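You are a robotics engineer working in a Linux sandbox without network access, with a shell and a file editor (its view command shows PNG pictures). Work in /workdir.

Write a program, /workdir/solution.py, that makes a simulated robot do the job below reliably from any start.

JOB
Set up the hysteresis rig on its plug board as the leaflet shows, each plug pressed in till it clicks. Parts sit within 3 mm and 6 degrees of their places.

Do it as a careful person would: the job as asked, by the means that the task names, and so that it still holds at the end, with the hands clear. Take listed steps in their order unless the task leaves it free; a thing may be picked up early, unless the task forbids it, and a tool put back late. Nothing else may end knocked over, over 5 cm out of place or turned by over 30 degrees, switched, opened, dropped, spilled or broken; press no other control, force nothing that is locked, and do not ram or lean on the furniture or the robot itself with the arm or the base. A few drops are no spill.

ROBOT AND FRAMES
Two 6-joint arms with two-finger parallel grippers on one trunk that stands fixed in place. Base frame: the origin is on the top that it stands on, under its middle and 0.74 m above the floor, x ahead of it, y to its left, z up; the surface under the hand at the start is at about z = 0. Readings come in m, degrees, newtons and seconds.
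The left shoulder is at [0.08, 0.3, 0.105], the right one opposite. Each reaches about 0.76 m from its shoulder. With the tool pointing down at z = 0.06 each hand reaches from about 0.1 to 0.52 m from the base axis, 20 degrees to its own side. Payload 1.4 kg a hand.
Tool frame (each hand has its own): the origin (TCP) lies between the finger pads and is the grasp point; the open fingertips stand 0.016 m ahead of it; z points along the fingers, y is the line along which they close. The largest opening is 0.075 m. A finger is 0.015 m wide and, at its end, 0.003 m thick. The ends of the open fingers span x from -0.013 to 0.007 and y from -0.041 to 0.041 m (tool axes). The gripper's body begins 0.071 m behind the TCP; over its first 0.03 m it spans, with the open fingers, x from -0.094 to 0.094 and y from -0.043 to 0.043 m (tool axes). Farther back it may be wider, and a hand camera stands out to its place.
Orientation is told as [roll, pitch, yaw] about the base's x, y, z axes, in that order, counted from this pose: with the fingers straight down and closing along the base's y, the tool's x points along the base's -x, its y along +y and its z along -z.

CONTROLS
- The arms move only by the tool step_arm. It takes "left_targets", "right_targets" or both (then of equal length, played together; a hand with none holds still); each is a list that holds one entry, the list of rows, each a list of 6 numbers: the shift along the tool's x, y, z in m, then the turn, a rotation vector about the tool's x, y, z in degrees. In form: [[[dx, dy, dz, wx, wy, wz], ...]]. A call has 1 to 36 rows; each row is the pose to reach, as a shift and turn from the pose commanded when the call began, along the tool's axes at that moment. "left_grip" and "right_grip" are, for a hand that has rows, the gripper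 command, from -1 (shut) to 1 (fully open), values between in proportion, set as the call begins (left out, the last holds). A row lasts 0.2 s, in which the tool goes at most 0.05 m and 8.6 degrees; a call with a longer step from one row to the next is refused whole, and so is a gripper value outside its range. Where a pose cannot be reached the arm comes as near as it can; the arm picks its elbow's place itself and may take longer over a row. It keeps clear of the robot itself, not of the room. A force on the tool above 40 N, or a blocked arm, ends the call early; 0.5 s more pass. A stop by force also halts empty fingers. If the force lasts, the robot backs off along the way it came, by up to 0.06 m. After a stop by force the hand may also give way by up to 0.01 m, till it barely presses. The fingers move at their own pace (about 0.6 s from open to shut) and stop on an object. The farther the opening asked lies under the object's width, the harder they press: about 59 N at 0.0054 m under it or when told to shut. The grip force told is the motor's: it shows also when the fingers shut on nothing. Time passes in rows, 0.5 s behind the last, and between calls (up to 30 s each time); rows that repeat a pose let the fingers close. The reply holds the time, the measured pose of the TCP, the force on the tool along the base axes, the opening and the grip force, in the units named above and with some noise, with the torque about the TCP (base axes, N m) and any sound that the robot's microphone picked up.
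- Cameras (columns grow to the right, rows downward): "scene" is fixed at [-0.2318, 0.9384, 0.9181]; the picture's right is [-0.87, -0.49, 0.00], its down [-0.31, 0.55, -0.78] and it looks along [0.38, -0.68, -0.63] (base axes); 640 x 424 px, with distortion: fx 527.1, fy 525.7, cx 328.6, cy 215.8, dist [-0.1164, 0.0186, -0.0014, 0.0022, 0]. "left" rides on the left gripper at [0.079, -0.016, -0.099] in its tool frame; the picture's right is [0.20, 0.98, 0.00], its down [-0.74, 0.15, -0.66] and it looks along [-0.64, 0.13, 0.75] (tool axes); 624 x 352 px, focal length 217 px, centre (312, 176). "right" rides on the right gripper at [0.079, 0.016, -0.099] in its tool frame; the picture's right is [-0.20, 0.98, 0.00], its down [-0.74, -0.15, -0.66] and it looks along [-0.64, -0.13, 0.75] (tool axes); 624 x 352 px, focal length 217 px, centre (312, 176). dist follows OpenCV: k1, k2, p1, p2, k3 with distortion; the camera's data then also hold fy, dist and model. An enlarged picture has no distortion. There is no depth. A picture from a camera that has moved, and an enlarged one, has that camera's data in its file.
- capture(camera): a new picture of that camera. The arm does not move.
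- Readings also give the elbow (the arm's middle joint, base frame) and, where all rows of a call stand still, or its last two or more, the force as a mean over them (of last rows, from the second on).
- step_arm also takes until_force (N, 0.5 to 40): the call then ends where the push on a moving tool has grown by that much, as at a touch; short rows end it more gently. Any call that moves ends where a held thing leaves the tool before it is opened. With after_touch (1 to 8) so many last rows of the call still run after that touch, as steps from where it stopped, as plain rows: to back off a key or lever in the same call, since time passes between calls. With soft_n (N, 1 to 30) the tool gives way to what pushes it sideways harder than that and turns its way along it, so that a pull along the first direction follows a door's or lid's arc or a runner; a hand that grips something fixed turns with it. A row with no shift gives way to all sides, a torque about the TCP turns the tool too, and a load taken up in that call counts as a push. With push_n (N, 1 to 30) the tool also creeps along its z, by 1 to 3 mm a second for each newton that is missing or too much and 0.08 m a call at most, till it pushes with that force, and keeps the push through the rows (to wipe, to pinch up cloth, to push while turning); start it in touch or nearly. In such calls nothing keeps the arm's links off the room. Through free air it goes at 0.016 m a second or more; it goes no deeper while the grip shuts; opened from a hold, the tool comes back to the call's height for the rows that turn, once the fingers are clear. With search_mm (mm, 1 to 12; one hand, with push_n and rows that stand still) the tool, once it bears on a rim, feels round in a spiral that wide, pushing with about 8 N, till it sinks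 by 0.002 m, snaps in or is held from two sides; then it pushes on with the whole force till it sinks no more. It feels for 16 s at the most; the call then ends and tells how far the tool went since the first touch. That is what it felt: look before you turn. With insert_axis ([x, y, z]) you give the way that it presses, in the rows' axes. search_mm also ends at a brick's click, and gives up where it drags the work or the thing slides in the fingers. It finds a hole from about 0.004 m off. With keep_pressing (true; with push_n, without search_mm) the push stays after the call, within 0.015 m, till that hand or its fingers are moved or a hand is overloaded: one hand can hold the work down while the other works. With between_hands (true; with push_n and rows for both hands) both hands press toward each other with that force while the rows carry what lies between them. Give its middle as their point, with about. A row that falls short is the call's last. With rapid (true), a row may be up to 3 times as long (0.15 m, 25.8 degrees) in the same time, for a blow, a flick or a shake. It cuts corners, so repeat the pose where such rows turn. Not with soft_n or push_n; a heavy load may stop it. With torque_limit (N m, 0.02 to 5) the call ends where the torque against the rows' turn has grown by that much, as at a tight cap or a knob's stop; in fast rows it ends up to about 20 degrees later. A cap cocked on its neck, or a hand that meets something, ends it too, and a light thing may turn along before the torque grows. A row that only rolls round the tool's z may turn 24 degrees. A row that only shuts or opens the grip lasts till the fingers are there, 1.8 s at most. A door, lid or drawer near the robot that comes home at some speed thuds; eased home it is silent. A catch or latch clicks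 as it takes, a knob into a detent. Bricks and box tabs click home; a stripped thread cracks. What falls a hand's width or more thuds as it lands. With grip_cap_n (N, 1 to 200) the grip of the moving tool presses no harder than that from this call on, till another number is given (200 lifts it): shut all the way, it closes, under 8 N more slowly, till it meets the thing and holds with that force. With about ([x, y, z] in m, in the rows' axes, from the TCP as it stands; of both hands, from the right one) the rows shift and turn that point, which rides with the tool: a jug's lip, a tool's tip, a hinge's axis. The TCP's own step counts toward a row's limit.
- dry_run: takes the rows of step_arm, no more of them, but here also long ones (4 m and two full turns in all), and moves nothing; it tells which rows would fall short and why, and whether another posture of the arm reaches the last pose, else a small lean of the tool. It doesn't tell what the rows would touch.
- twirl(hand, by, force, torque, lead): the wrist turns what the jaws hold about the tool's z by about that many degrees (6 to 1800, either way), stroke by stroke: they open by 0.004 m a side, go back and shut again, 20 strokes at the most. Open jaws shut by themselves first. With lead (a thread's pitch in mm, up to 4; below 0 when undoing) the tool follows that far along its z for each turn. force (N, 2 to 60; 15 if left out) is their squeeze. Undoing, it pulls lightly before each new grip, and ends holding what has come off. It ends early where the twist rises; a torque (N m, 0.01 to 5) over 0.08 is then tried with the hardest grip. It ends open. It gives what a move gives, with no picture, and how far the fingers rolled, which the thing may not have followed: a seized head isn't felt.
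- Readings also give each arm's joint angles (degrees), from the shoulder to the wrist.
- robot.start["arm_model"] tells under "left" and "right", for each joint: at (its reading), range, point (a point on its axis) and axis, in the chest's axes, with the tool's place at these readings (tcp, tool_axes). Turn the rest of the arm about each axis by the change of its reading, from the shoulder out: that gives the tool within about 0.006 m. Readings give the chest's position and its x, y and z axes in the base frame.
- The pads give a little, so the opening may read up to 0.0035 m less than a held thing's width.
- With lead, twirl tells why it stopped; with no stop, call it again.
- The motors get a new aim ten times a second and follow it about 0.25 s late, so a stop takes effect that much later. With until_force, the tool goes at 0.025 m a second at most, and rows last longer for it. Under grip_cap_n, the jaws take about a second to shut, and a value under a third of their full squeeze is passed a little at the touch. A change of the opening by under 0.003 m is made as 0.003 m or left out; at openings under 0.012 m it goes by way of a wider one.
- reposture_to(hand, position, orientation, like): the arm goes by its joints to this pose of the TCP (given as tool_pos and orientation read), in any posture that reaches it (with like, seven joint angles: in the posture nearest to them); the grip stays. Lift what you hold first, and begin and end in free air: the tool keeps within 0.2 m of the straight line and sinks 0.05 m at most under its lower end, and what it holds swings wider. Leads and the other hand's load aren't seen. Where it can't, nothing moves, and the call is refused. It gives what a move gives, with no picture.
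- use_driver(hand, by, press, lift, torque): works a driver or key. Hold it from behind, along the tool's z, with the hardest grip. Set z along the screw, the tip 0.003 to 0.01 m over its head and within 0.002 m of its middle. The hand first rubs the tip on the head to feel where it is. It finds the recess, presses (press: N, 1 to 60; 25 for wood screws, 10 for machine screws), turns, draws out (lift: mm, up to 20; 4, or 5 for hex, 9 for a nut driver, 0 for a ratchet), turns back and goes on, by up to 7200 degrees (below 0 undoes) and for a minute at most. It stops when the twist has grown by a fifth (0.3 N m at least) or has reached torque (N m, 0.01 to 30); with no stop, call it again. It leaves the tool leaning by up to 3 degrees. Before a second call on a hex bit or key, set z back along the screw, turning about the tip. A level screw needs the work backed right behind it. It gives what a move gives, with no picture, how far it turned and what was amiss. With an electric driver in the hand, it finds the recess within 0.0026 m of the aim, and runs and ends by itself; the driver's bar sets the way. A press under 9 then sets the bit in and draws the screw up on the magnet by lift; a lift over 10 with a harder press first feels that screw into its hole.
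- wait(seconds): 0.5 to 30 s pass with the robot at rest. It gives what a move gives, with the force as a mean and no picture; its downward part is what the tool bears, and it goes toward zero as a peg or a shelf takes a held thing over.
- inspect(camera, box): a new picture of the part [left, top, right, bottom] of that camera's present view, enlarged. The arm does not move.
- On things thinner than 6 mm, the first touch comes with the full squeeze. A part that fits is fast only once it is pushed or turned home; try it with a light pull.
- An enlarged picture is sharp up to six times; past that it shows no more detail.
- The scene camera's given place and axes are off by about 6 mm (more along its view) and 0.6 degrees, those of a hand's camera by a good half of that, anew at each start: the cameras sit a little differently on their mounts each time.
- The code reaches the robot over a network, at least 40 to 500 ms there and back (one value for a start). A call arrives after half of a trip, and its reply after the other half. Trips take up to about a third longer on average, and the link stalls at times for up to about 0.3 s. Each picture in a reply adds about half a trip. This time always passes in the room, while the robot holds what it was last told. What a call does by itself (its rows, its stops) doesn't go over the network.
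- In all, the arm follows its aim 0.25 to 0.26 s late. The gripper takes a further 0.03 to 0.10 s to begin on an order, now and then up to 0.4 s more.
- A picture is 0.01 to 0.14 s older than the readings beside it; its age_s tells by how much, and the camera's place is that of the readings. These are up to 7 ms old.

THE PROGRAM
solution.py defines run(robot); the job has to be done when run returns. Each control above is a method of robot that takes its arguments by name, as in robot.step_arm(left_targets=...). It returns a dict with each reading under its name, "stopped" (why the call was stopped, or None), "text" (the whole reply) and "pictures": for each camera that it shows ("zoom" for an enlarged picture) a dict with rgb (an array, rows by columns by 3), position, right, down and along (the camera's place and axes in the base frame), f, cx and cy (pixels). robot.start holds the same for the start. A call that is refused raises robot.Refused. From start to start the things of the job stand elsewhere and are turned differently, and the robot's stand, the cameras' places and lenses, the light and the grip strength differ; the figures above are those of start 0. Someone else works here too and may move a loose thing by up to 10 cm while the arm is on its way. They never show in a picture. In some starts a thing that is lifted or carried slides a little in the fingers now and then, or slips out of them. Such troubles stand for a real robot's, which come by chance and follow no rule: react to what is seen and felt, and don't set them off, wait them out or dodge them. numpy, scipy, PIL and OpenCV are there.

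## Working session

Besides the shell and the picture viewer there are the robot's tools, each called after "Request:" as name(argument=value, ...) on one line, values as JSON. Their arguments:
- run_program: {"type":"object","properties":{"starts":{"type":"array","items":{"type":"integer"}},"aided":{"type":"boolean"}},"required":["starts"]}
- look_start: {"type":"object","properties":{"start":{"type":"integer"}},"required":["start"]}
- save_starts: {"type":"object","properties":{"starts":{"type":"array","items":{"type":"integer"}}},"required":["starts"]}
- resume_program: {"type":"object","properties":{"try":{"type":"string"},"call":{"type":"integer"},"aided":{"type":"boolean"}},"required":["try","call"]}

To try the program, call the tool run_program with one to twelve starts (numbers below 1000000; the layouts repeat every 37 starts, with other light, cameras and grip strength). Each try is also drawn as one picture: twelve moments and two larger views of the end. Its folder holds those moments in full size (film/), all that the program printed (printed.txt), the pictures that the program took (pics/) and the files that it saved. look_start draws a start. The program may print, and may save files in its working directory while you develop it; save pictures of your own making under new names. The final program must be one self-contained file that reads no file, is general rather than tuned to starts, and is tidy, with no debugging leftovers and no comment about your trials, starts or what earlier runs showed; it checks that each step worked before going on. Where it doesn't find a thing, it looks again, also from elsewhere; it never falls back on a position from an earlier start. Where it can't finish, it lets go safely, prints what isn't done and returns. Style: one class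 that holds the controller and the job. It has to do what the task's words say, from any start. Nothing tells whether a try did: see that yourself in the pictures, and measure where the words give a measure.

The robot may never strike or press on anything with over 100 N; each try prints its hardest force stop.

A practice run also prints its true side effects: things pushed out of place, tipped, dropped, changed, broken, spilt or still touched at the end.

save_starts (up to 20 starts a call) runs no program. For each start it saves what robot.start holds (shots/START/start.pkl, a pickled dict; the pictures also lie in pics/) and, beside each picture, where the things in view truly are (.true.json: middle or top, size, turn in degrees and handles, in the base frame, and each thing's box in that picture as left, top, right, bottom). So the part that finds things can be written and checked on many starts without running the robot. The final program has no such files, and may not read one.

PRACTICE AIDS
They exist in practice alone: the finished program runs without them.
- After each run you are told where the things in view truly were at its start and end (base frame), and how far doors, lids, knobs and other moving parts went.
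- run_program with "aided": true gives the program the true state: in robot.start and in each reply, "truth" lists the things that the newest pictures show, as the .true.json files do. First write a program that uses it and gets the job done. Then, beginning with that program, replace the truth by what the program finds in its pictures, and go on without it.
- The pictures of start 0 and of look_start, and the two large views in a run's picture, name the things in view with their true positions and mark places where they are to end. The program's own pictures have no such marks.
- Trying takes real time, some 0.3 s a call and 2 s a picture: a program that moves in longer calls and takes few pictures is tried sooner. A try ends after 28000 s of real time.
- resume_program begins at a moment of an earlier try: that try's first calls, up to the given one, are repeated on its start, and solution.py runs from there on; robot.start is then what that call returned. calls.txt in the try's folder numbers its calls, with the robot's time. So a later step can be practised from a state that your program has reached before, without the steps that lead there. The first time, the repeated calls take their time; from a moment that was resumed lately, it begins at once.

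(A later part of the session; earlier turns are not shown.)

Request:
run_program(starts=[64,101,63,69,71,88,54,68,95,65,66,72])

```text
start 64: the program ran to its end; ended at 1102 s after 666 calls; force stops 0; side effects: none; picture: runs/047_start64/film.png
truly, at the start (base frame, m): plug board middle [0.27, -0.138, 0.019], turned -2.0 degrees; ferrite core middle [0.407, 0.221, 0.043], turned 178.0 degrees; red coil middle [0.316, 0.259, 0.028], turned -4.0 degrees; blue coil middle [0.37, 0.148, 0.028], turned 158.0 degrees; ferrite yoke middle [0.21, 0.205, 0.019], turned -6.0 degrees; fuse plug middle [0.303, -0.413, 0.027], turned -89.0 degrees; yellow resistor plug middle [0.237, -0.362, 0.027], turned -89.0 degrees; orange resistor plug middle [0.368, -0.309, 0.027], turned -89.0 degrees; capacitor plug middle [0.302, -0.309, 0.027], turned -89.0 degrees; link plug middle [0.236, -0.31, 0.027], turned -89.0 degrees; link plug middle [0.237, -0.414, 0.027], turned -89.0 degrees; link plug middle [0.437, -0.389, 0.009], turned 2.0 degrees; link plug middle [0.369, -0.413, 0.027], turned -89.0 degrees; coil board middle [0.304, 0.237, 0.004], turned -102.0 degrees; plug block middle [0.303, -0.361, 0.01], turned -89.0 degrees; hysteresis rig leaflet middle [0.558, -0.218, 0.133], turned -88.0 degrees
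truly, at the end (base frame, m): plug board middle [0.27, -0.138, 0.019], turned -2.0 degrees; ferrite core middle [0.272, -0.099, 0.061], turned 178.0 degrees; red coil middle [0.238, -0.097, 0.066], turned -92.0 degrees; blue coil middle [0.306, -0.099, 0.066], turned 88.0 degrees; ferrite yoke middle [0.272, -0.098, 0.103], turned -2.0 degrees; fuse plug middle [0.132, -0.093, 0.033], turned -2.0 degrees; yellow resistor plug middle [0.148, -0.186, 0.033], turned 178.0 degrees; orange resistor plug middle [0.411, -0.103, 0.033], turned -2.0 degrees; capacitor plug middle [0.388, -0.193, 0.034], turned 178.0 degrees; link plug middle [0.328, -0.192, 0.034], turned -2.0 degrees; link plug middle [0.268, -0.19, 0.034], turned -2.0 degrees; link plug middle [0.18, -0.095, 0.034], turned -2.0 degrees; link plug middle [0.208, -0.188, 0.034], turned -2.0 degrees; link plug middle [0.363, -0.101, 0.033], turned -2.0 degrees; blue t-shirt middle [0.237, 0.523, 0.044], its own corners (two of the hem, then the upper outer ends) [[0.143, 0.514, 0.003], [0.247, 0.541, 0.002], [0.156, 0.394, 0.012], [0.168, 0.582, 0.001]], the middle of its top edge [0.347, 0.49, 0.005], 12% lying open; plug block middle [0.304, -0.38, 0.01], turned -88.0 degrees
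Looking again: the ferrite yoke is not where it was
The hysteresis rig is set up.
done 13 cpu 311

start 101: the program ran to its end; ended at 1011 s after 521 calls; force stops 0; side effects: none; picture: runs/047_start101/film.png
truly, at the start (base frame, m): plug board middle [0.27, -0.138, 0.019], turned -2.0 degrees; ferrite core middle [0.407, 0.221, 0.043], turned 178.0 degrees; red coil middle [0.316, 0.259, 0.028], turned -4.0 degrees; blue coil middle [0.37, 0.148, 0.028], turned 158.0 degrees; ferrite yoke middle [0.21, 0.205, 0.019], turned -6.0 degrees; fuse plug middle [0.303, -0.413, 0.027], turned -89.0 degrees; yellow resistor plug middle [0.237, -0.362, 0.027], turned -89.0 degrees; orange resistor plug middle [0.368, -0.309, 0.027], turned -89.0 degrees; capacitor plug middle [0.302, -0.309, 0.027], turned -89.0 degrees; link plug middle [0.236, -0.31, 0.027], turned -89.0 degrees; link plug middle [0.237, -0.414, 0.027], turned -89.0 degrees; link plug middle [0.437, -0.389, 0.009], turned 2.0 degrees; link plug middle [0.369, -0.413, 0.027], turned -89.0 degrees; coil board middle [0.304, 0.237, 0.004], turned -102.0 degrees; plug block middle [0.303, -0.361, 0.01], turned -89.0 degrees; hysteresis rig leaflet middle [0.558, -0.218, 0.133], turned -88.0 degrees
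truly, at the end (base frame, m): plug board middle [0.27, -0.138, 0.019], turned -2.0 degrees; ferrite core middle [0.272, -0.097, 0.061], turned 178.0 degrees; red coil middle [0.238, -0.096, 0.066], turned -92.0 degrees; blue coil middle [0.306, -0.098, 0.066], turned 178.0 degrees; ferrite yoke middle [0.271, -0.098, 0.103], turned 178.0 degrees; fuse plug middle [0.132, -0.093, 0.034], turned -2.0 degrees; yellow resistor plug middle [0.148, -0.186, 0.033], turned 178.0 degrees; orange resistor plug middle [0.411, -0.103, 0.033], turned 178.0 degrees; capacitor plug middle [0.388, -0.193, 0.033], turned 178.0 degrees; link plug middle [0.328, -0.191, 0.034], turned -2.0 degrees; link plug middle [0.268, -0.19, 0.034], turned -2.0 degrees; link plug middle [0.18, -0.095, 0.034], turned -2.0 degrees; link plug middle [0.208, -0.188, 0.034], turned 178.0 degrees; link plug middle [0.363, -0.101, 0.033], turned 178.0 degrees; blue t-shirt middle [0.237, 0.523, 0.044], its own corners (two of the hem, then the upper outer ends) [[0.143, 0.514, 0.003], [0.247, 0.541, 0.002], [0.156, 0.394, 0.012], [0.168, 0.582, 0.001]], the middle of its top edge [0.347, 0.49, 0.005], 12% lying open; plug block middle [0.303, -0.361, 0.01], turned -89.0 degrees
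The hysteresis rig is set up.
done 13 cpu 224

start 63: the program ran to its end; ended at 1092 s after 623 calls; force stops 0; side effects: none; picture: runs/047_start63/film.png
truly, at the start (base frame, m): plug board middle [0.306, -0.093, 0.019], turned -173.0 degrees; ferrite core middle [0.457, 0.183, 0.043], turned 36.0 degrees; red coil middle [0.387, 0.197, 0.028], turned -87.0 degrees; blue coil middle [0.311, 0.153, 0.028], turned -86.0 degrees; ferrite yoke middle [0.454, 0.317, 0.022], turned 2.0 degrees; fuse plug middle [0.355, -0.392, 0.027], turned -90.0 degrees; yellow resistor plug middle [0.435, -0.449, 0.009], turned -106.0 degrees; orange resistor plug middle [0.421, -0.288, 0.027], turned -90.0 degrees; capacitor plug middle [0.355, -0.288, 0.027], turned -90.0 degrees; link plug middle [0.289, -0.288, 0.027], turned -90.0 degrees; link plug middle [0.213, -0.397, 0.009], turned 90.0 degrees; link plug middle [0.276, -0.456, 0.009], turned 8.0 degrees; link plug middle [0.383, -0.215, 0.009], turned -143.0 degrees; link plug middle [0.25, -0.236, 0.009], turned -7.0 degrees; coil board middle [0.38, 0.239, 0.004], turned -87.0 degrees; plug block middle [0.355, -0.34, 0.01], turned -90.0 degrees
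truly, at the end (base frame, m): plug board middle [0.306, -0.093, 0.019], turned -173.0 degrees; ferrite core middle [0.312, -0.134, 0.061], turned 7.0 degrees; red coil middle [0.346, -0.13, 0.066], turned -173.0 degrees; blue coil middle [0.278, -0.137, 0.066], turned -83.0 degrees; ferrite yoke middle [0.312, -0.134, 0.103], turned -173.0 degrees; fuse plug middle [0.45, -0.116, 0.033], turned 7.0 degrees; yellow resistor plug middle [0.419, -0.027, 0.033], turned -173.0 degrees; orange resistor plug middle [0.172, -0.15, 0.033], turned -173.0 degrees; capacitor plug middle [0.181, -0.057, 0.034], turned 7.0 degrees; link plug middle [0.359, -0.035, 0.033], turned -173.0 degrees; link plug middle [0.22, -0.144, 0.034], turned -173.0 degrees; link plug middle [0.3, -0.042, 0.034], turned -173.0 degrees; link plug middle [0.402, -0.121, 0.033], turned -173.0 degrees; link plug middle [0.24, -0.05, 0.034], turned -173.0 degrees; blue t-shirt middle [0.287, 0.523, 0.044], its own corners (two of the hem, then the upper outer ends) [[0.193, 0.514, 0.003], [0.297, 0.541, 0.002], [0.206, 0.394, 0.012], [0.218, 0.582, 0.001]], the middle of its top edge [0.397, 0.49, 0.005], 12% lying open; plug block middle [0.355, -0.343, 0.01], turned -90.0 degrees
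The hysteresis rig is set up.
done 13 cpu 405

start 69: the program ran to its end; ended at 1152 s after 595 calls; force stops 0; side effects: none; picture: runs/047_start69/film.png
truly, at the start (base frame, m): plug board middle [0.324, -0.014, 0.019], turned 180.0 degrees; ferrite core middle [0.301, 0.239, 0.043], turned 172.0 degrees; red coil middle [0.378, 0.165, 0.028], turned -164.0 degrees; blue coil middle [0.266, 0.312, 0.025], turned 110.0 degrees; ferrite yoke middle [0.386, 0.289, 0.022], turned 76.0 degrees; fuse plug middle [0.42, -0.47, 0.009], turned -19.0 degrees; yellow resistor plug middle [0.289, -0.34, 0.027], turned -90.0 degrees; orange resistor plug middle [0.482, -0.22, 0.009], turned 18.0 degrees; capacitor plug middle [0.23, -0.316, 0.009], turned -93.0 degrees; link plug middle [0.289, -0.288, 0.027], turned -90.0 degrees; link plug middle [0.289, -0.392, 0.027], turned -90.0 degrees; link plug middle [0.355, -0.34, 0.027], turned -90.0 degrees; link plug middle [0.372, -0.196, 0.009], turned 59.0 degrees; link plug middle [0.421, -0.392, 0.027], turned -90.0 degrees; plug block middle [0.355, -0.34, 0.01], turned -90.0 degrees; coil board middle [0.379, 0.228, 0.004], turned -83.0 degrees
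truly, at the end (base frame, m): plug board middle [0.324, -0.014, 0.019], turned 180.0 degrees; ferrite core middle [0.323, -0.053, 0.061], turned 180.0 degrees; red coil middle [0.357, -0.053, 0.066], turned 180.0 degrees; blue coil middle [0.289, -0.054, 0.066], turned -90.0 degrees; ferrite yoke middle [0.323, -0.054, 0.103], turned -1.0 degrees; fuse plug middle [0.463, -0.055, 0.033], turned 180.0 degrees; yellow resistor plug middle [0.444, 0.037, 0.033], turned 0.0 degrees; orange resistor plug middle [0.183, -0.053, 0.034], turned 180.0 degrees; capacitor plug middle [0.204, 0.039, 0.033], turned 180.0 degrees; link plug middle [0.324, 0.038, 0.033], turned 180.0 degrees; link plug middle [0.384, 0.038, 0.033], turned 0.0 degrees; link plug middle [0.415, -0.054, 0.033], turned 180.0 degrees; link plug middle [0.231, -0.054, 0.034], turned 0.0 degrees; link plug middle [0.264, 0.038, 0.034], turned 180.0 degrees; blue t-shirt middle [0.287, 0.523, 0.044], its own corners (two of the hem, then the upper outer ends) [[0.193, 0.514, 0.003], [0.297, 0.541, 0.002], [0.206, 0.394, 0.012], [0.218, 0.582, 0.001]], the middle of its top edge [0.397, 0.49, 0.005], 12% lying open; plug block middle [0.353, -0.34, 0.01], turned -90.0 degrees
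The hysteresis rig is set up.
done 13 cpu 231

start 71: the program ran to its end; ended at 541 s after 241 calls; force stops 0; side effects: none; picture: runs/047_start71/film.png
truly, at the start (base frame, m): plug board middle [0.349, 0.062, 0.019], turned -85.0 degrees; ferrite core middle [0.441, 0.282, 0.043], turned 33.0 degrees; red coil middle [0.366, 0.405, 0.028], turned -157.0 degrees; blue coil middle [0.46, 0.438, 0.026], turned -149.0 degrees; ferrite yoke middle [0.271, 0.383, 0.019], turned 25.0 degrees; fuse plug middle [0.354, -0.131, 0.009], turned 108.0 degrees; yellow resistor plug middle [0.212, -0.294, 0.009], turned 155.0 degrees; orange resistor plug middle [0.421, -0.188, 0.027], turned -90.0 degrees; capacitor plug middle [0.355, -0.188, 0.027], turned -90.0 degrees; link plug middle [0.423, -0.379, 0.009], turned 155.0 degrees; link plug middle [0.352, -0.357, 0.009], turned 98.0 degrees; link plug middle [0.224, -0.24, 0.009], turned 96.0 degrees; link plug middle [0.421, -0.24, 0.027], turned -90.0 degrees; link plug middle [0.421, -0.292, 0.027], turned -90.0 degrees; coil board middle [0.376, 0.344, 0.004], turned -93.0 degrees; plug block middle [0.355, -0.24, 0.01], turned -90.0 degrees
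truly, at the end (base frame, m): plug board middle [0.349, 0.062, 0.019], turned -85.0 degrees; ferrite core middle [0.441, 0.282, 0.043], turned 33.0 degrees; red coil middle [0.366, 0.405, 0.028], turned -157.0 degrees; blue coil middle [0.46, 0.438, 0.026], turned -149.0 degrees; ferrite yoke middle [0.271, 0.383, 0.019], turned 25.0 degrees; fuse plug middle [0.354, -0.131, 0.009], turned 108.0 degrees; orange resistor plug middle [0.421, -0.188, 0.027], turned -90.0 degrees; capacitor plug middle [0.355, -0.188, 0.027], turned -90.0 degrees; link plug middle [0.397, -0.027, 0.034], turned 95.0 degrees; link plug middle [0.297, 0.057, 0.034], turned -85.0 degrees; link plug middle [0.381, 0.157, 0.033], turned -85.0 degrees; link plug middle [0.292, 0.117, 0.033], turned 95.0 degrees; coil board middle [0.376, 0.344, 0.004], turned -93.0 degrees; blue t-shirt middle [0.287, 0.623, 0.044], its own corners (two of the hem, then the upper outer ends) [[0.193, 0.614, 0.003], [0.297, 0.641, 0.002], [0.206, 0.494, 0.012], [0.218, 0.682, 0.001]], the middle of its top edge [0.397, 0.59, 0.005], 12% lying open; plug block middle [0.356, -0.24, 0.01], turned -90.0 degrees; hysteresis rig leaflet middle [0.611, -0.12, 0.133], turned -85.0 degrees
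Looking again: there is no free way
Looking again: there is no free way
Looking again: there is no free way
Looking again: there is no free way
Looking again: there is no free way
Looking again: there is no free way
Looking again: there is no free way
Looking again: there is no free way
Looking again: there is no free way
Looking again: there is no free way
Looking again: there is no free way
Looking again: there is no free way
Looking again: there is no free way
Looking again: there is no free way
While taking the hands clear: there is no free way
Not in place: link plug, fuse plug, yellow resistor plug, orange resistor plug, capacitor plug, ferrite core, red coil, blue coil, ferrite yoke
done 4 cpu 273

start 88: the program ran to its end; ended at 1379 s after 732 calls; force stops 0; side effects: none; picture: runs/047_start88/film.png
truly, at the start (base frame, m): plug board middle [0.27, 0.031, 0.019], turned -6.0 degrees; ferrite core middle [0.387, 0.277, 0.043], turned -51.0 degrees; red coil middle [0.234, 0.19, 0.025], turned 123.0 degrees; blue coil middle [0.278, 0.342, 0.028], turned -80.0 degrees; ferrite yoke middle [0.196, 0.297, 0.022], turned 97.0 degrees; fuse plug middle [0.275, -0.415, 0.009], turned 54.0 degrees; yellow resistor plug middle [0.409, -0.168, 0.009], turned -46.0 degrees; orange resistor plug middle [0.371, -0.238, 0.027], turned -90.0 degrees; capacitor plug middle [0.384, -0.42, 0.009], turned -27.0 degrees; link plug middle [0.155, -0.349, 0.009], turned 76.0 degrees; link plug middle [0.239, -0.342, 0.027], turned -90.0 degrees; link plug middle [0.371, -0.29, 0.027], turned -90.0 degrees; link plug middle [0.371, -0.342, 0.027], turned -90.0 degrees; plug block middle [0.305, -0.29, 0.01], turned -90.0 degrees; coil board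 middle [0.281, 0.299, 0.004], turned -80.0 degrees; hysteresis rig leaflet middle [0.576, -0.242, 0.133], turned -91.0 degrees
truly, at the end (base frame, m): plug board middle [0.27, 0.031, 0.019], turned -6.0 degrees; ferrite core middle [0.275, 0.072, 0.061], turned -6.0 degrees; red coil middle [0.241, 0.075, 0.066], turned 174.0 degrees; blue coil middle [0.309, 0.068, 0.066], turned 84.0 degrees; ferrite yoke middle [0.276, 0.071, 0.103], turned 174.0 degrees; fuse plug middle [0.135, 0.085, 0.034], turned 174.0 degrees; yellow resistor plug middle [0.146, -0.009, 0.034], turned 174.0 degrees; orange resistor plug middle [0.414, 0.057, 0.033], turned 174.0 degrees; capacitor plug middle [0.385, -0.033, 0.033], turned -6.0 degrees; link plug middle [0.205, -0.015, 0.034], turned 174.0 degrees; link plug middle [0.183, 0.08, 0.033], turned -6.0 degrees; link plug middle [0.265, -0.021, 0.034], turned 174.0 degrees; link plug middle [0.366, 0.062, 0.033], turned -6.0 degrees; link plug middle [0.325, -0.027, 0.033], turned 174.0 degrees; blue t-shirt middle [0.237, 0.573, 0.044], its own corners (two of the hem, then the upper outer ends) [[0.143, 0.564, 0.003], [0.247, 0.591, 0.002], [0.156, 0.444, 0.012], [0.168, 0.632, 0.001]], the middle of its top edge [0.347, 0.54, 0.005], 12% lying open; coil board middle [0.281, 0.299, 0.004], turned -80.0 degrees
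Looking again: stopped in row 25 (right hand): the held thing left the tool; the commanded pose is now the measured one
The hysteresis rig is set up.
done 13 cpu 364

start 54: the program ran to its end; ended at 950 s after 584 calls; force stops 0; side effects: none; picture: runs/047_start54/film.png
truly, at the start (base frame, m): plug board middle [0.271, -0.051, 0.019], turned -133.0 degrees; ferrite core middle [0.406, 0.268, 0.043], turned 1.0 degrees; red coil middle [0.306, 0.204, 0.028], turned -96.0 degrees; blue coil middle [0.365, 0.34, 0.026], turned 18.0 degrees; ferrite yoke middle [0.274, 0.305, 0.022], turned 28.0 degrees; fuse plug middle [0.305, -0.392, 0.027], turned -90.0 degrees; yellow resistor plug middle [0.239, -0.34, 0.027], turned -90.0 degrees; capacitor plug middle [0.305, -0.288, 0.027], turned -90.0 degrees; link plug middle [0.239, -0.288, 0.027], turned -90.0 degrees; link plug middle [0.239, -0.392, 0.027], turned -90.0 degrees; link plug middle [0.305, -0.34, 0.027], turned -90.0 degrees; link plug middle [0.447, -0.33, 0.009], turned -7.0 degrees; link plug middle [0.418, -0.461, 0.009], turned 105.0 degrees; plug block middle [0.305, -0.34, 0.01], turned -90.0 degrees; coil board middle [0.306, 0.247, 0.004], turned -96.0 degrees; hysteresis rig leaflet middle [0.573, -0.273, 0.133], turned -92.0 degrees
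truly, at the end (base frame, m): plug board middle [0.271, -0.051, 0.019], turned -133.0 degrees; ferrite core middle [0.3, -0.077, 0.061], turned -133.0 degrees; red coil middle [0.323, -0.052, 0.066], turned -133.0 degrees; blue coil middle [0.277, -0.102, 0.066], turned -133.0 degrees; ferrite yoke middle [0.301, -0.077, 0.103], turned -133.0 degrees; fuse plug middle [0.395, 0.025, 0.033], turned 47.0 degrees; yellow resistor plug middle [0.314, 0.073, 0.033], turned 47.0 degrees; orange resistor plug middle [0.205, -0.181, 0.033], turned -133.0 degrees; capacitor plug middle [0.152, -0.104, 0.034], turned 47.0 degrees; link plug middle [0.363, -0.011, 0.033], turned -133.0 degrees; link plug middle [0.233, -0.016, 0.034], turned 47.0 degrees; link plug middle [0.273, 0.028, 0.034], turned -133.0 degrees; link plug middle [0.238, -0.146, 0.033], turned -133.0 degrees; link plug middle [0.192, -0.06, 0.034], turned 47.0 degrees; blue t-shirt middle [0.237, 0.523, 0.044], its own corners (two of the hem, then the upper outer ends) [[0.143, 0.514, 0.003], [0.247, 0.541, 0.002], [0.156, 0.394, 0.012], [0.168, 0.582, 0.001]], the middle of its top edge [0.347, 0.49, 0.005], 12% lying open; plug block middle [0.306, -0.34, 0.01], turned -90.0 degrees
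The hysteresis rig is set up.
done 13 cpu 207

start 68: the program ran to its end; ended at 959 s after 619 calls; force stops 0; side effects: none; picture: runs/047_start68/film.png
truly, at the start (base frame, m): plug board middle [0.316, 0.064, 0.019], turned -176.0 degrees; ferrite core middle [0.437, 0.386, 0.043], turned -128.0 degrees; red coil middle [0.39, 0.286, 0.028], turned 168.0 degrees; ferrite yoke middle [0.303, 0.252, 0.022], turned -42.0 degrees; fuse plug middle [0.355, -0.292, 0.027], turned -90.0 degrees; yellow resistor plug middle [0.289, -0.24, 0.027], turned -90.0 degrees; orange resistor plug middle [0.421, -0.188, 0.027], turned -90.0 degrees; capacitor plug middle [0.386, -0.113, 0.009], turned 67.0 degrees; link plug middle [0.289, -0.188, 0.027], turned -90.0 degrees; link plug middle [0.289, -0.292, 0.027], turned -90.0 degrees; link plug middle [0.355, -0.24, 0.027], turned -90.0 degrees; link plug middle [0.263, -0.344, 0.009], turned -3.0 degrees; link plug middle [0.479, -0.299, 0.009], turned -95.0 degrees; coil board middle [0.358, 0.317, 0.004], turned -91.0 degrees; plug block middle [0.355, -0.24, 0.01], turned -90.0 degrees; hysteresis rig leaflet middle [0.617, -0.179, 0.133], turned -90.0 degrees
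truly, at the end (base frame, m): plug board middle [0.316, 0.064, 0.019], turned -176.0 degrees; ferrite core middle [0.32, 0.025, 0.061], turned -176.0 degrees; red coil middle [0.354, 0.028, 0.066], turned -176.0 degrees; blue coil middle [0.286, 0.023, 0.066], turned -86.0 degrees; ferrite yoke middle [0.32, 0.025, 0.103], turned 4.0 degrees; fuse plug middle [0.459, 0.035, 0.033], turned -176.0 degrees; yellow resistor plug middle [0.432, 0.126, 0.033], turned -176.0 degrees; orange resistor plug middle [0.18, 0.014, 0.034], turned -176.0 degrees; capacitor plug middle [0.193, 0.106, 0.034], turned 4.0 degrees; link plug middle [0.372, 0.121, 0.033], turned 4.0 degrees; link plug middle [0.312, 0.116, 0.034], turned 4.0 degrees; link plug middle [0.411, 0.031, 0.033], turned -176.0 degrees; link plug middle [0.253, 0.111, 0.033], turned -176.0 degrees; link plug middle [0.228, 0.017, 0.034], turned 4.0 degrees; yellow lens cloth middle [0.28, -0.532, 0.022], its own corners [[0.246, -0.451, 0.001], [0.237, -0.524, 0.018], [0.296, -0.665, 0.001], [0.249, -0.548, 0.028]], 18% lying open; blue t-shirt middle [0.287, 0.623, 0.044], its own corners (two of the hem, then the upper outer ends) [[0.193, 0.614, 0.003], [0.297, 0.641, 0.002], [0.206, 0.494, 0.012], [0.218, 0.682, 0.001]], the middle of its top edge [0.397, 0.59, 0.005], 12% lying open
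Looking again: there is no free way
The hysteresis rig is set up.
done 13 cpu 257

start 95: the program ran to its end; ended at 966 s after 610 calls; force stops 0; side effects: none; picture: runs/047_start95/film.png
truly, at the start (base frame, m): plug board middle [0.282, 0.107, 0.019], turned -91.0 degrees; ferrite core middle [0.341, 0.33, 0.043], turned -131.0 degrees; red coil middle [0.222, 0.37, 0.028], turned 53.0 degrees; blue coil middle [0.278, 0.458, 0.028], turned -75.0 degrees; ferrite yoke middle [0.154, 0.478, 0.014], turned 28.0 degrees; fuse plug middle [0.255, -0.242, 0.027], turned -90.0 degrees; yellow resistor plug middle [0.128, -0.174, 0.009], turned 153.0 degrees; orange resistor plug middle [0.321, -0.138, 0.027], turned -90.0 degrees; capacitor plug middle [0.255, -0.138, 0.027], turned -90.0 degrees; link plug middle [0.189, -0.138, 0.027], turned -90.0 degrees; link plug middle [0.189, -0.242, 0.027], turned -90.0 degrees; link plug middle [0.317, -0.323, 0.009], turned -121.0 degrees; link plug middle [0.164, -0.086, 0.009], turned -179.0 degrees; link plug middle [0.321, -0.242, 0.027], turned -90.0 degrees; coil board middle [0.255, 0.39, 0.004], turned -90.0 degrees; plug block middle [0.255, -0.19, 0.01], turned -90.0 degrees
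truly, at the end (base frame, m): plug board middle [0.282, 0.107, 0.019], turned -91.0 degrees; ferrite core middle [0.323, 0.106, 0.061], turned 89.0 degrees; red coil middle [0.324, 0.14, 0.066], turned -1.0 degrees; blue coil middle [0.322, 0.072, 0.066], turned 89.0 degrees; ferrite yoke middle [0.322, 0.105, 0.103], turned 89.0 degrees; fuse plug middle [0.326, 0.246, 0.033], turned 89.0 degrees; yellow resistor plug middle [0.233, 0.228, 0.033], turned 89.0 degrees; orange resistor plug middle [0.318, -0.034, 0.034], turned -91.0 degrees; capacitor plug middle [0.227, -0.012, 0.034], turned -91.0 degrees; link plug middle [0.324, 0.198, 0.034], turned -91.0 degrees; link plug middle [0.23, 0.108, 0.034], turned -91.0 degrees; link plug middle [0.32, 0.014, 0.033], turned 89.0 degrees; link plug middle [0.229, 0.048, 0.033], turned 89.0 degrees; link plug middle [0.232, 0.168, 0.033], turned -91.0 degrees; yellow lens cloth middle [0.18, -0.482, 0.022], its own corners [[0.146, -0.401, 0.001], [0.137, -0.474, 0.018], [0.196, -0.615, 0.001], [0.149, -0.498, 0.028]], 18% lying open; coil board middle [0.255, 0.39, 0.004], turned -90.0 degrees
Looking again: there is no free way
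The hysteresis rig is set up.
done 13 cpu 258

start 65: the program ran to its end; ended at 1211 s after 693 calls; force stops 0; side effects: none; picture: runs/047_start65/film.png
truly, at the start (base frame, m): plug board middle [0.344, 0.054, 0.019], turned -89.0 degrees; ferrite core middle [0.455, 0.472, 0.01], turned 5.0 degrees; red coil middle [0.266, 0.371, 0.028], turned 65.0 degrees; blue coil middle [0.28, 0.295, 0.028], turned 6.0 degrees; ferrite yoke middle [0.44, 0.297, 0.022], turned -139.0 degrees; fuse plug middle [0.346, -0.283, 0.027], turned -93.0 degrees; yellow resistor plug middle [0.283, -0.228, 0.027], turned -93.0 degrees; orange resistor plug middle [0.417, -0.183, 0.027], turned -93.0 degrees; capacitor plug middle [0.351, -0.179, 0.027], turned -93.0 degrees; link plug middle [0.285, -0.176, 0.027], turned -93.0 degrees; link plug middle [0.28, -0.28, 0.027], turned -93.0 degrees; link plug middle [0.318, -0.369, 0.009], turned -69.0 degrees; link plug middle [0.406, -0.366, 0.009], turned -138.0 degrees; link plug middle [0.502, -0.284, 0.009], turned 16.0 degrees; coil board middle [0.355, 0.34, 0.004], turned -90.0 degrees; plug block middle [0.349, -0.231, 0.01], turned -93.0 degrees
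truly, at the end (base frame, m): plug board middle [0.344, 0.054, 0.019], turned -89.0 degrees; ferrite core middle [0.383, 0.054, 0.061], turned -89.0 degrees; red coil middle [0.383, 0.088, 0.066], turned -89.0 degrees; blue coil middle [0.384, 0.02, 0.066], turned 91.0 degrees; ferrite yoke middle [0.384, 0.053, 0.103], turned 91.0 degrees; fuse plug middle [0.382, 0.194, 0.033], turned 91.0 degrees; yellow resistor plug middle [0.291, 0.173, 0.034], turned 91.0 degrees; orange resistor plug middle [0.385, -0.086, 0.034], turned -89.0 degrees; capacitor plug middle [0.293, -0.067, 0.033], turned -89.0 degrees; link plug middle [0.382, 0.146, 0.033], turned -89.0 degrees; link plug middle [0.291, 0.113, 0.034], turned -89.0 degrees; link plug middle [0.292, 0.053, 0.034], turned 91.0 degrees; link plug middle [0.385, -0.038, 0.033], turned 91.0 degrees; link plug middle [0.293, -0.007, 0.033], turned -89.0 degrees; yellow lens cloth middle [0.281, -0.531, 0.02], its own corners [[0.244, -0.449, 0.001], [0.239, -0.525, 0.02], [0.297, -0.665, 0.001], [0.249, -0.547, 0.028]], 19% lying open; coil board middle [0.355, 0.34, 0.004], turned -90.0 degrees
Looking again: stopped in row 5 (left hand): the held thing left the tool; the commanded pose is now the measured one
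The hysteresis rig is set up.
done 13 cpu 349

start 66: the program ran to its end; ended at 1639 s after 869 calls; force stops 0; side effects: none; picture: runs/047_start66/film.png
truly, at the start (base frame, m): plug board middle [0.375, -0.05, 0.019], turned -90.0 degrees; ferrite core middle [0.435, 0.318, 0.043], turned -84.0 degrees; red coil middle [0.272, 0.171, 0.028], turned 27.0 degrees; blue coil middle [0.359, 0.275, 0.028], turned 114.0 degrees; ferrite yoke middle [0.263, 0.299, 0.019], turned -40.0 degrees; fuse plug middle [0.208, -0.396, 0.009], turned -10.0 degrees; yellow resistor plug middle [0.289, -0.34, 0.027], turned -90.0 degrees; orange resistor plug middle [0.421, -0.288, 0.027], turned -90.0 degrees; capacitor plug middle [0.355, -0.288, 0.027], turned -90.0 degrees; link plug middle [0.289, -0.288, 0.027], turned -90.0 degrees; link plug middle [0.289, -0.392, 0.027], turned -90.0 degrees; link plug middle [0.328, -0.237, 0.013], turned -90.0 degrees; link plug middle [0.421, -0.34, 0.027], turned -90.0 degrees; link plug middle [0.41, -0.237, 0.013], turned 90.0 degrees; plug block middle [0.355, -0.34, 0.01], turned -90.0 degrees; coil board middle [0.361, 0.252, 0.004], turned -89.0 degrees
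truly, at the end (base frame, m): plug board middle [0.375, -0.05, 0.019], turned -90.0 degrees; ferrite core middle [0.414, -0.05, 0.061], turned -90.0 degrees; red coil middle [0.414, -0.016, 0.066], turned 0.0 degrees; blue coil middle [0.414, -0.084, 0.066], turned 90.0 degrees; ferrite yoke middle [0.414, -0.05, 0.103], turned 90.0 degrees; fuse plug middle [0.415, 0.09, 0.033], turned 90.0 degrees; yellow resistor plug middle [0.323, 0.07, 0.034], turned 90.0 degrees; orange resistor plug middle [0.415, -0.19, 0.033], turned 90.0 degrees; capacitor plug middle [0.323, -0.17, 0.034], turned -90.0 degrees; link plug middle [0.415, -0.142, 0.033], turned -90.0 degrees; link plug middle [0.415, 0.042, 0.034], turned -90.0 degrees; link plug middle [0.323, -0.05, 0.034], turned -90.0 degrees; link plug middle [0.323, 0.01, 0.033], turned -90.0 degrees; link plug middle [0.321, -0.107, 0.047], turned 90.0 degrees; blue t-shirt middle [0.287, 0.523, 0.044], its own corners (two of the hem, then the upper outer ends) [[0.193, 0.514, 0.003], [0.297, 0.541, 0.002], [0.206, 0.394, 0.012], [0.218, 0.582, 0.001]], the middle of its top edge [0.397, 0.49, 0.005], 12% lying open; plug block middle [0.352, -0.341, 0.01], turned -90.0 degrees
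Looking again: the capacitor plug has slid in the fingers
Looking again: stopped in row 7 (right hand): the held thing left the tool; the commanded pose is now the measured one
Looking again: stopped in row 4 (right hand): the held thing left the tool; the commanded pose is now the measured one
The hysteresis rig is set up.
done 13 cpu 377

start 72: the program ran to its end; ended at 969 s after 521 calls; force stops 0; side effects: none; picture: runs/047_start72/film.png
truly, at the start (base frame, m): plug board middle [0.313, 0.083, 0.019], turned 154.0 degrees; ferrite core middle [0.424, 0.355, 0.043], turned -88.0 degrees; red coil middle [0.372, 0.333, 0.028], turned -5.0 degrees; blue coil middle [0.352, 0.394, 0.028], turned -88.0 degrees; ferrite yoke middle [0.29, 0.412, 0.019], turned -94.0 degrees; fuse plug middle [0.355, -0.292, 0.027], turned -90.0 degrees; yellow resistor plug middle [0.289, -0.24, 0.027], turned -90.0 degrees; orange resistor plug middle [0.481, -0.281, 0.009], turned -85.0 degrees; capacitor plug middle [0.355, -0.188, 0.027], turned -90.0 degrees; link plug middle [0.224, -0.156, 0.009], turned -104.0 degrees; link plug middle [0.289, -0.292, 0.027], turned -90.0 degrees; link plug middle [0.355, -0.24, 0.027], turned -90.0 degrees; link plug middle [0.334, -0.346, 0.009], turned 178.0 degrees; link plug middle [0.376, -0.371, 0.009], turned -127.0 degrees; coil board middle [0.349, 0.352, 0.004], turned -88.0 degrees; plug block middle [0.355, -0.24, 0.01], turned -90.0 degrees
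truly, at the end (base frame, m): plug board middle [0.313, 0.083, 0.019], turned 154.0 degrees; ferrite core middle [0.296, 0.047, 0.061], turned -26.0 degrees; red coil middle [0.327, 0.033, 0.066], turned 154.0 degrees; blue coil middle [0.266, 0.062, 0.066], turned 64.0 degrees; ferrite yoke middle [0.297, 0.047, 0.103], turned 154.0 degrees; fuse plug middle [0.422, -0.013, 0.034], turned -26.0 degrees; yellow resistor plug middle [0.444, 0.078, 0.033], turned -26.0 degrees; orange resistor plug middle [0.169, 0.107, 0.034], turned -26.0 degrees; capacitor plug middle [0.228, 0.182, 0.033], turned 154.0 degrees; link plug middle [0.213, 0.087, 0.034], turned -26.0 degrees; link plug middle [0.336, 0.13, 0.033], turned -26.0 degrees; link plug middle [0.39, 0.104, 0.033], turned -26.0 degrees; link plug middle [0.379, 0.007, 0.033], turned 154.0 degrees; link plug middle [0.281, 0.156, 0.033], turned 154.0 degrees; yellow lens cloth middle [0.28, -0.532, 0.022], its own corners [[0.246, -0.451, 0.001], [0.237, -0.524, 0.018], [0.296, -0.665, 0.001], [0.249, -0.548, 0.028]], 18% lying open; coil board middle [0.349, 0.352, 0.004], turned -88.0 degrees
The hysteresis rig is set up.
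done 13 cpu 337
```

```bash
cd /workdir; cat dev/sum.sh; bash dev/sum.sh 047_start66; grep -n "TROUBLE" runs/047_start71/trace.txt | head -3
```

```text
#!/bin/bash
# sum.sh RUNPREFIX: one line per transfer
for d in /workdir/runs/$1*; do echo "== $(basename $d)"; awk '
/ pick /{printf "\n%s pick %s %s %s %s", $1,$3,substr($4,6,1),$5,$NF}
/^[0-9]+ place /{printf " -> %s %s", $4,$5}
/ miss /{printf " m"}
/ tipped /{printf " t"}
/ sunk /{printf " s"}
/ REFUSED /{printf " REFUSED"}
/ poke /{printf "\n%s poke %s %s", $1,$3,$5}
/ poked /{printf " %s", $4}
/ press /{printf " p%s%s", substr($3,7), ($4=="clicked=True"?"+":"-")}
/ placed /{printf " placed"}
/ TROUBLE /{printf "\n%s", $0}
/SNAP.*survey/{printf "\n%s", $0}
/Error/{printf "\n%s", $0}
END{print ""}' $d/trace.txt; done
== 047_start66

0 SNAP 0 survey
182 pick link r cost=3.27 on=block -> cost=1.93 on=board s p16+ placed
237 pick link r cost=2.32 on=block -> cost=1.01 on=board m m p16+ placed
291 pick link r cost=2.32 on=block -> cost=1.01 on=board m p16+ placed
332 pick link r cost=6.59 on=None -> cost=2.51 on=board m m s p24+ placed
411 pick link r cost=8.86 on=None -> cost=7.49 on=None
451 pick link r cost=5.25 on=None -> cost=2.69 on=board p32- placed
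510 poke link tool=[ p36- height=-2.99
534 pick white r cost=9.07 on=None -> cost=6.79 on=None
572 pick white l cost=4.9 on=None -> cost=1.29 on=board m p16+ placed
629 pick yellow r cost=2.37 on=block -> cost=1.04 on=board m m m p16+ placed
701 pick orange r cost=2.3 on=block -> cost=1 on=board m m m m m m m p20+ placed
795 pick green r cost=2.3 on=block
809 TROUBLE the capacitor plug has slid in the fingers 
811 SNAP 422 survey -> cost=1 on=board m p16+ placed
968 pick core l cost=3.38 on=None -> cost=2.4 on=board t placed
1019 pick red l cost=4.3 on=None -> cost=6.14 on=board t placed
1081 pick blue l cost=6.51 on=None -> cost=5.51 on=None
1115 pick blue r cost=4.01 on=None -> cost=6.17 on=board t t t placed
1228 pick yoke l cost=5.82 on=None -> cost=4.46 on=None
1264 pick yoke r cost=2.96 on=None -> cost=1.55 on=board
1286 TROUBLE stopped in row 7 (right hand): the held thing left the tool; the commanded pose is now the measured one 
1288 SNAP 677 survey
1388 pick yoke r cost=2.96 on=None
1436 TROUBLE stopped in row 4 (right hand): the held thing left the tool; the commanded pose is now the measured one 
1436 SNAP 761 survey
1540 pick yoke r cost=2.97 on=None -> cost=1.92 on=board t placed
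319:541 TROUBLE there is no free way 
321:541 TROUBLE there is no free way 
323:541 TROUBLE there is no free way 
```

```bash
cd /workdir; n=$(grep -n "TROUBLE" runs/047_start71/trace.txt | head -1 | cut -d: -f1); sed -n "$((n-40)),$((n+25))p" runs/047_start71/trace.txt | cut -c1-230; cat dev/off.py
```

```text
499  fit 97  board 0.88 n93 c0.00 [-1.9 -0.1 -4.4 -0.3  0.7  0.4]
499 miss aimed=[0. 0. 0.] at=[ 3.  -3.7 -0.4] off=[ 2.4 -2.  -0.8]
502   move r 5 T [ 0.8  1.   0.3  0.2 -0.5 -0.1] F [ 0.5 -0.1 -2.9] w17.0  
504   move r 5 T [-0.3  1.6  0.5  0.  -0.2  0.1] F [-0.4 -3.1  0.6] w17.0  
506   move r 4 T [ 2.6  2.1  8.   0.8 -1.9 -0.4] F [-2.7 -0.4  7. ] w17.0  
506 feel height=7 lag=7.98
508   move r 7 T [12.3  7.2 26.2  3.1 -7.2 -1.9] F [-2.  -0.8 11. ] w17.0  
508   pict 98 r [12.2  7.1 26.2  3.2 -7.2 -1.8]
508  fit 98 held(-0.04) link 0.77 n39 c1.00 [ 0.1 -0.5 -0.1  0.1  0.1  0.1]
508  fit 98  board 0.87 n94 c0.00 [-0.9 -0.3 -4.1 -0.3  0.8  0.2]
508 miss aimed=[ 0.   0.3 -0.2] at=[ 2.7 -3.  -0.7] off=[ 2.3 -2.  -0.8]
511   move r 5 T [ 1.1  0.3  0.1  0.3 -0.7 -0.3] F [-0.5  0.5 -2.3] w17.0  
513   move r 5 T [ 0.1  0.4  1.3 -0.1 -0.3  0.2] F [-0.6  0.9  1.1] w17.0  
515   move r 4 T [ 3.2  1.9  7.9  0.8 -2.  -0.3] F [-1.2 -1.5  7. ] w17.0  
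515 feel height=7 lag=7.9
518   move r 7 T [13.1  6.5 26.3  3.5 -7.2 -2. ] F [-0.9 -0.7 11.9] w17.0  
518   pict 99 r [12.6  6.9 26.   3.6 -7.1 -1.9]
518  fit 99 held(-0.05) link 0.78 n39 c1.00 [ 0.  -0.5 -0.1  0.1  0.   0. ]
518  fit 99  board 0.86 n98 c0.00 [-0.7 -0.  -4.4 -0.4  0.7  0.1]
518 miss aimed=[ 0.  -1.7  0.1] at=[ 1.9 -5.  -0.3] off=[ 2.2 -2.  -1.1]
521   move r 5 T [ 0.6 -0.3  0.4  0.3 -0.4 -0.4] F [-0.1 -0.1 -1.9] w17.0  
523   move r 5 T [ 0.7  0.2  1.4 -0.2 -0.5  0.3] F [-1.1 -0.2  0.6] w17.0  
524   move r 4 T [ 2.1  0.3  4.3  0.3 -1.1 -0.4] F [ 0.1 -0.7  0.6] w17.0  
524 feel height=7 lag=4.34
527   move r 7 T [10.   6.4 18.7  3.1 -5.6 -1.3] F [1.2 0.2 7.9] w17.0  
527   pict 100 r [ 9.7  6.7 18.5  3.2 -5.5 -1.2]
527  fit 100 held(-0.04) link 0.78 n39 c1.00 [ 0.1 -0.5 -0.1  0.   0.1  0.1]
527  fit 100  board 0.88 n100 c0.00 [-1.9  1.7 -3.4 -0.3  0.6  0.3]
527 sunk aimed=[0.  1.9 0. ] at=[-0.6  1.3  0.1] off=[-6.5 -0.1 -0.7]
529   move r 2 T [10.4  4.4 21.4  2.7 -5.7 -1.6] F [-1.8  1.2 10. ] w17.0  
531   move r 4 T [15.   7.2 29.   3.2 -8.3 -2. ] F [ 0.1 -3.  12.8] w17.0  
533   move r 4 T [ 20.3   9.8  35.9   4.8 -10.7  -2.4] F [ 0.8 -0.8 13.6] w17.0  
535   move r 4 T [ 25.   14.1  42.7   5.4 -12.8  -2.6] F [ 1.3 -0.6 18.2] w17.0  heard: snap
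535 press depth=20 clicked=True force=[ 1.3 -0.6 18.2] off=[-1.4  0.5 -3.7 -0.2  0.4  0.2]
537   move r 8 T [ 1.3  0.6  2.2  0.3 -0.8 -0.3] F [0.6 1.1 0.3] w17.0  
539   move r 1 T [ 1.   0.6  1.9  0.3 -0.7 -0.3] F [ 0.5 -1.4 -0.9] w32.1  
541   move r 5  [-0.6  0.4 -2.8  0.   0.3  0.1] F [ 0.9 -0.2 -1.3] w32.1  
541 placed link on=board goal=True clicked=True miss=[0. 0. 0. 0. 0. 0.]
541 SNAP 241 transfer
541 pick link hand=right cost=12.7 tool=[ 214 -246   28] z[-0. -0. -1.] x[-1.  -0.1  0. ] width=0.028 gap=0.007 on=None
541 TROUBLE there is no free way 
541 SNAP 241 survey
541 TROUBLE there is no free way 
541 SNAP 241 survey
541 TROUBLE there is no free way 
541 SNAP 241 survey
541 TROUBLE there is no free way 
541 SNAP 241 survey
541 TROUBLE there is no free way 
541 SNAP 241 survey
541 TROUBLE there is no free way 
541 SNAP 241 survey
541 TROUBLE there is no free way 
541 SNAP 241 survey
541 TROUBLE there is no free way 
541 SNAP 241 survey
541 TROUBLE there is no free way 
541 SNAP 241 survey
541 TROUBLE there is no free way 
541 SNAP 241 survey
541 TROUBLE there is no free way 
541 SNAP 241 survey
541 TROUBLE there is no free way 
541 SNAP 241 survey
541 TROUBLE there is no free way 
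541 SNAP 241 survey
exec(open('/workdir/dev/rl.py').read())
import zlib,io
NAMES=dict(NAMES,**{k:k for k in PART_COUNTS})
class Off(HysteresisRig):
    def __init__(self): pass
    def trace(self,*a,**k): pass
    trace_move=trace_view=trace_fit=trace_parts=trace
def snaps(run): return sorted(int(f.split('_')[-1][:-2]) for f in glob.glob(rundir(run)+'/snap_*.z'))
def loadsnap(run,call):
    r=Off();vars(r).update(pickle.loads(zlib.decompress(open(f'{rundir(run)}/snap_{call}.z','rb').read())));return r
def first_snap(run,kind):
    """the first transfer snapshot at which this kind is picked"""
    last=None
    for l in open(rundir(run)+'/trace.txt'):
        w=l.split()
        if len(w)>3 and w[1]=='SNAP' and w[3]=='transfer': last=int(w[2])
        if len(w)>2 and w[1]=='pick' and w[2]==kind: return last
```

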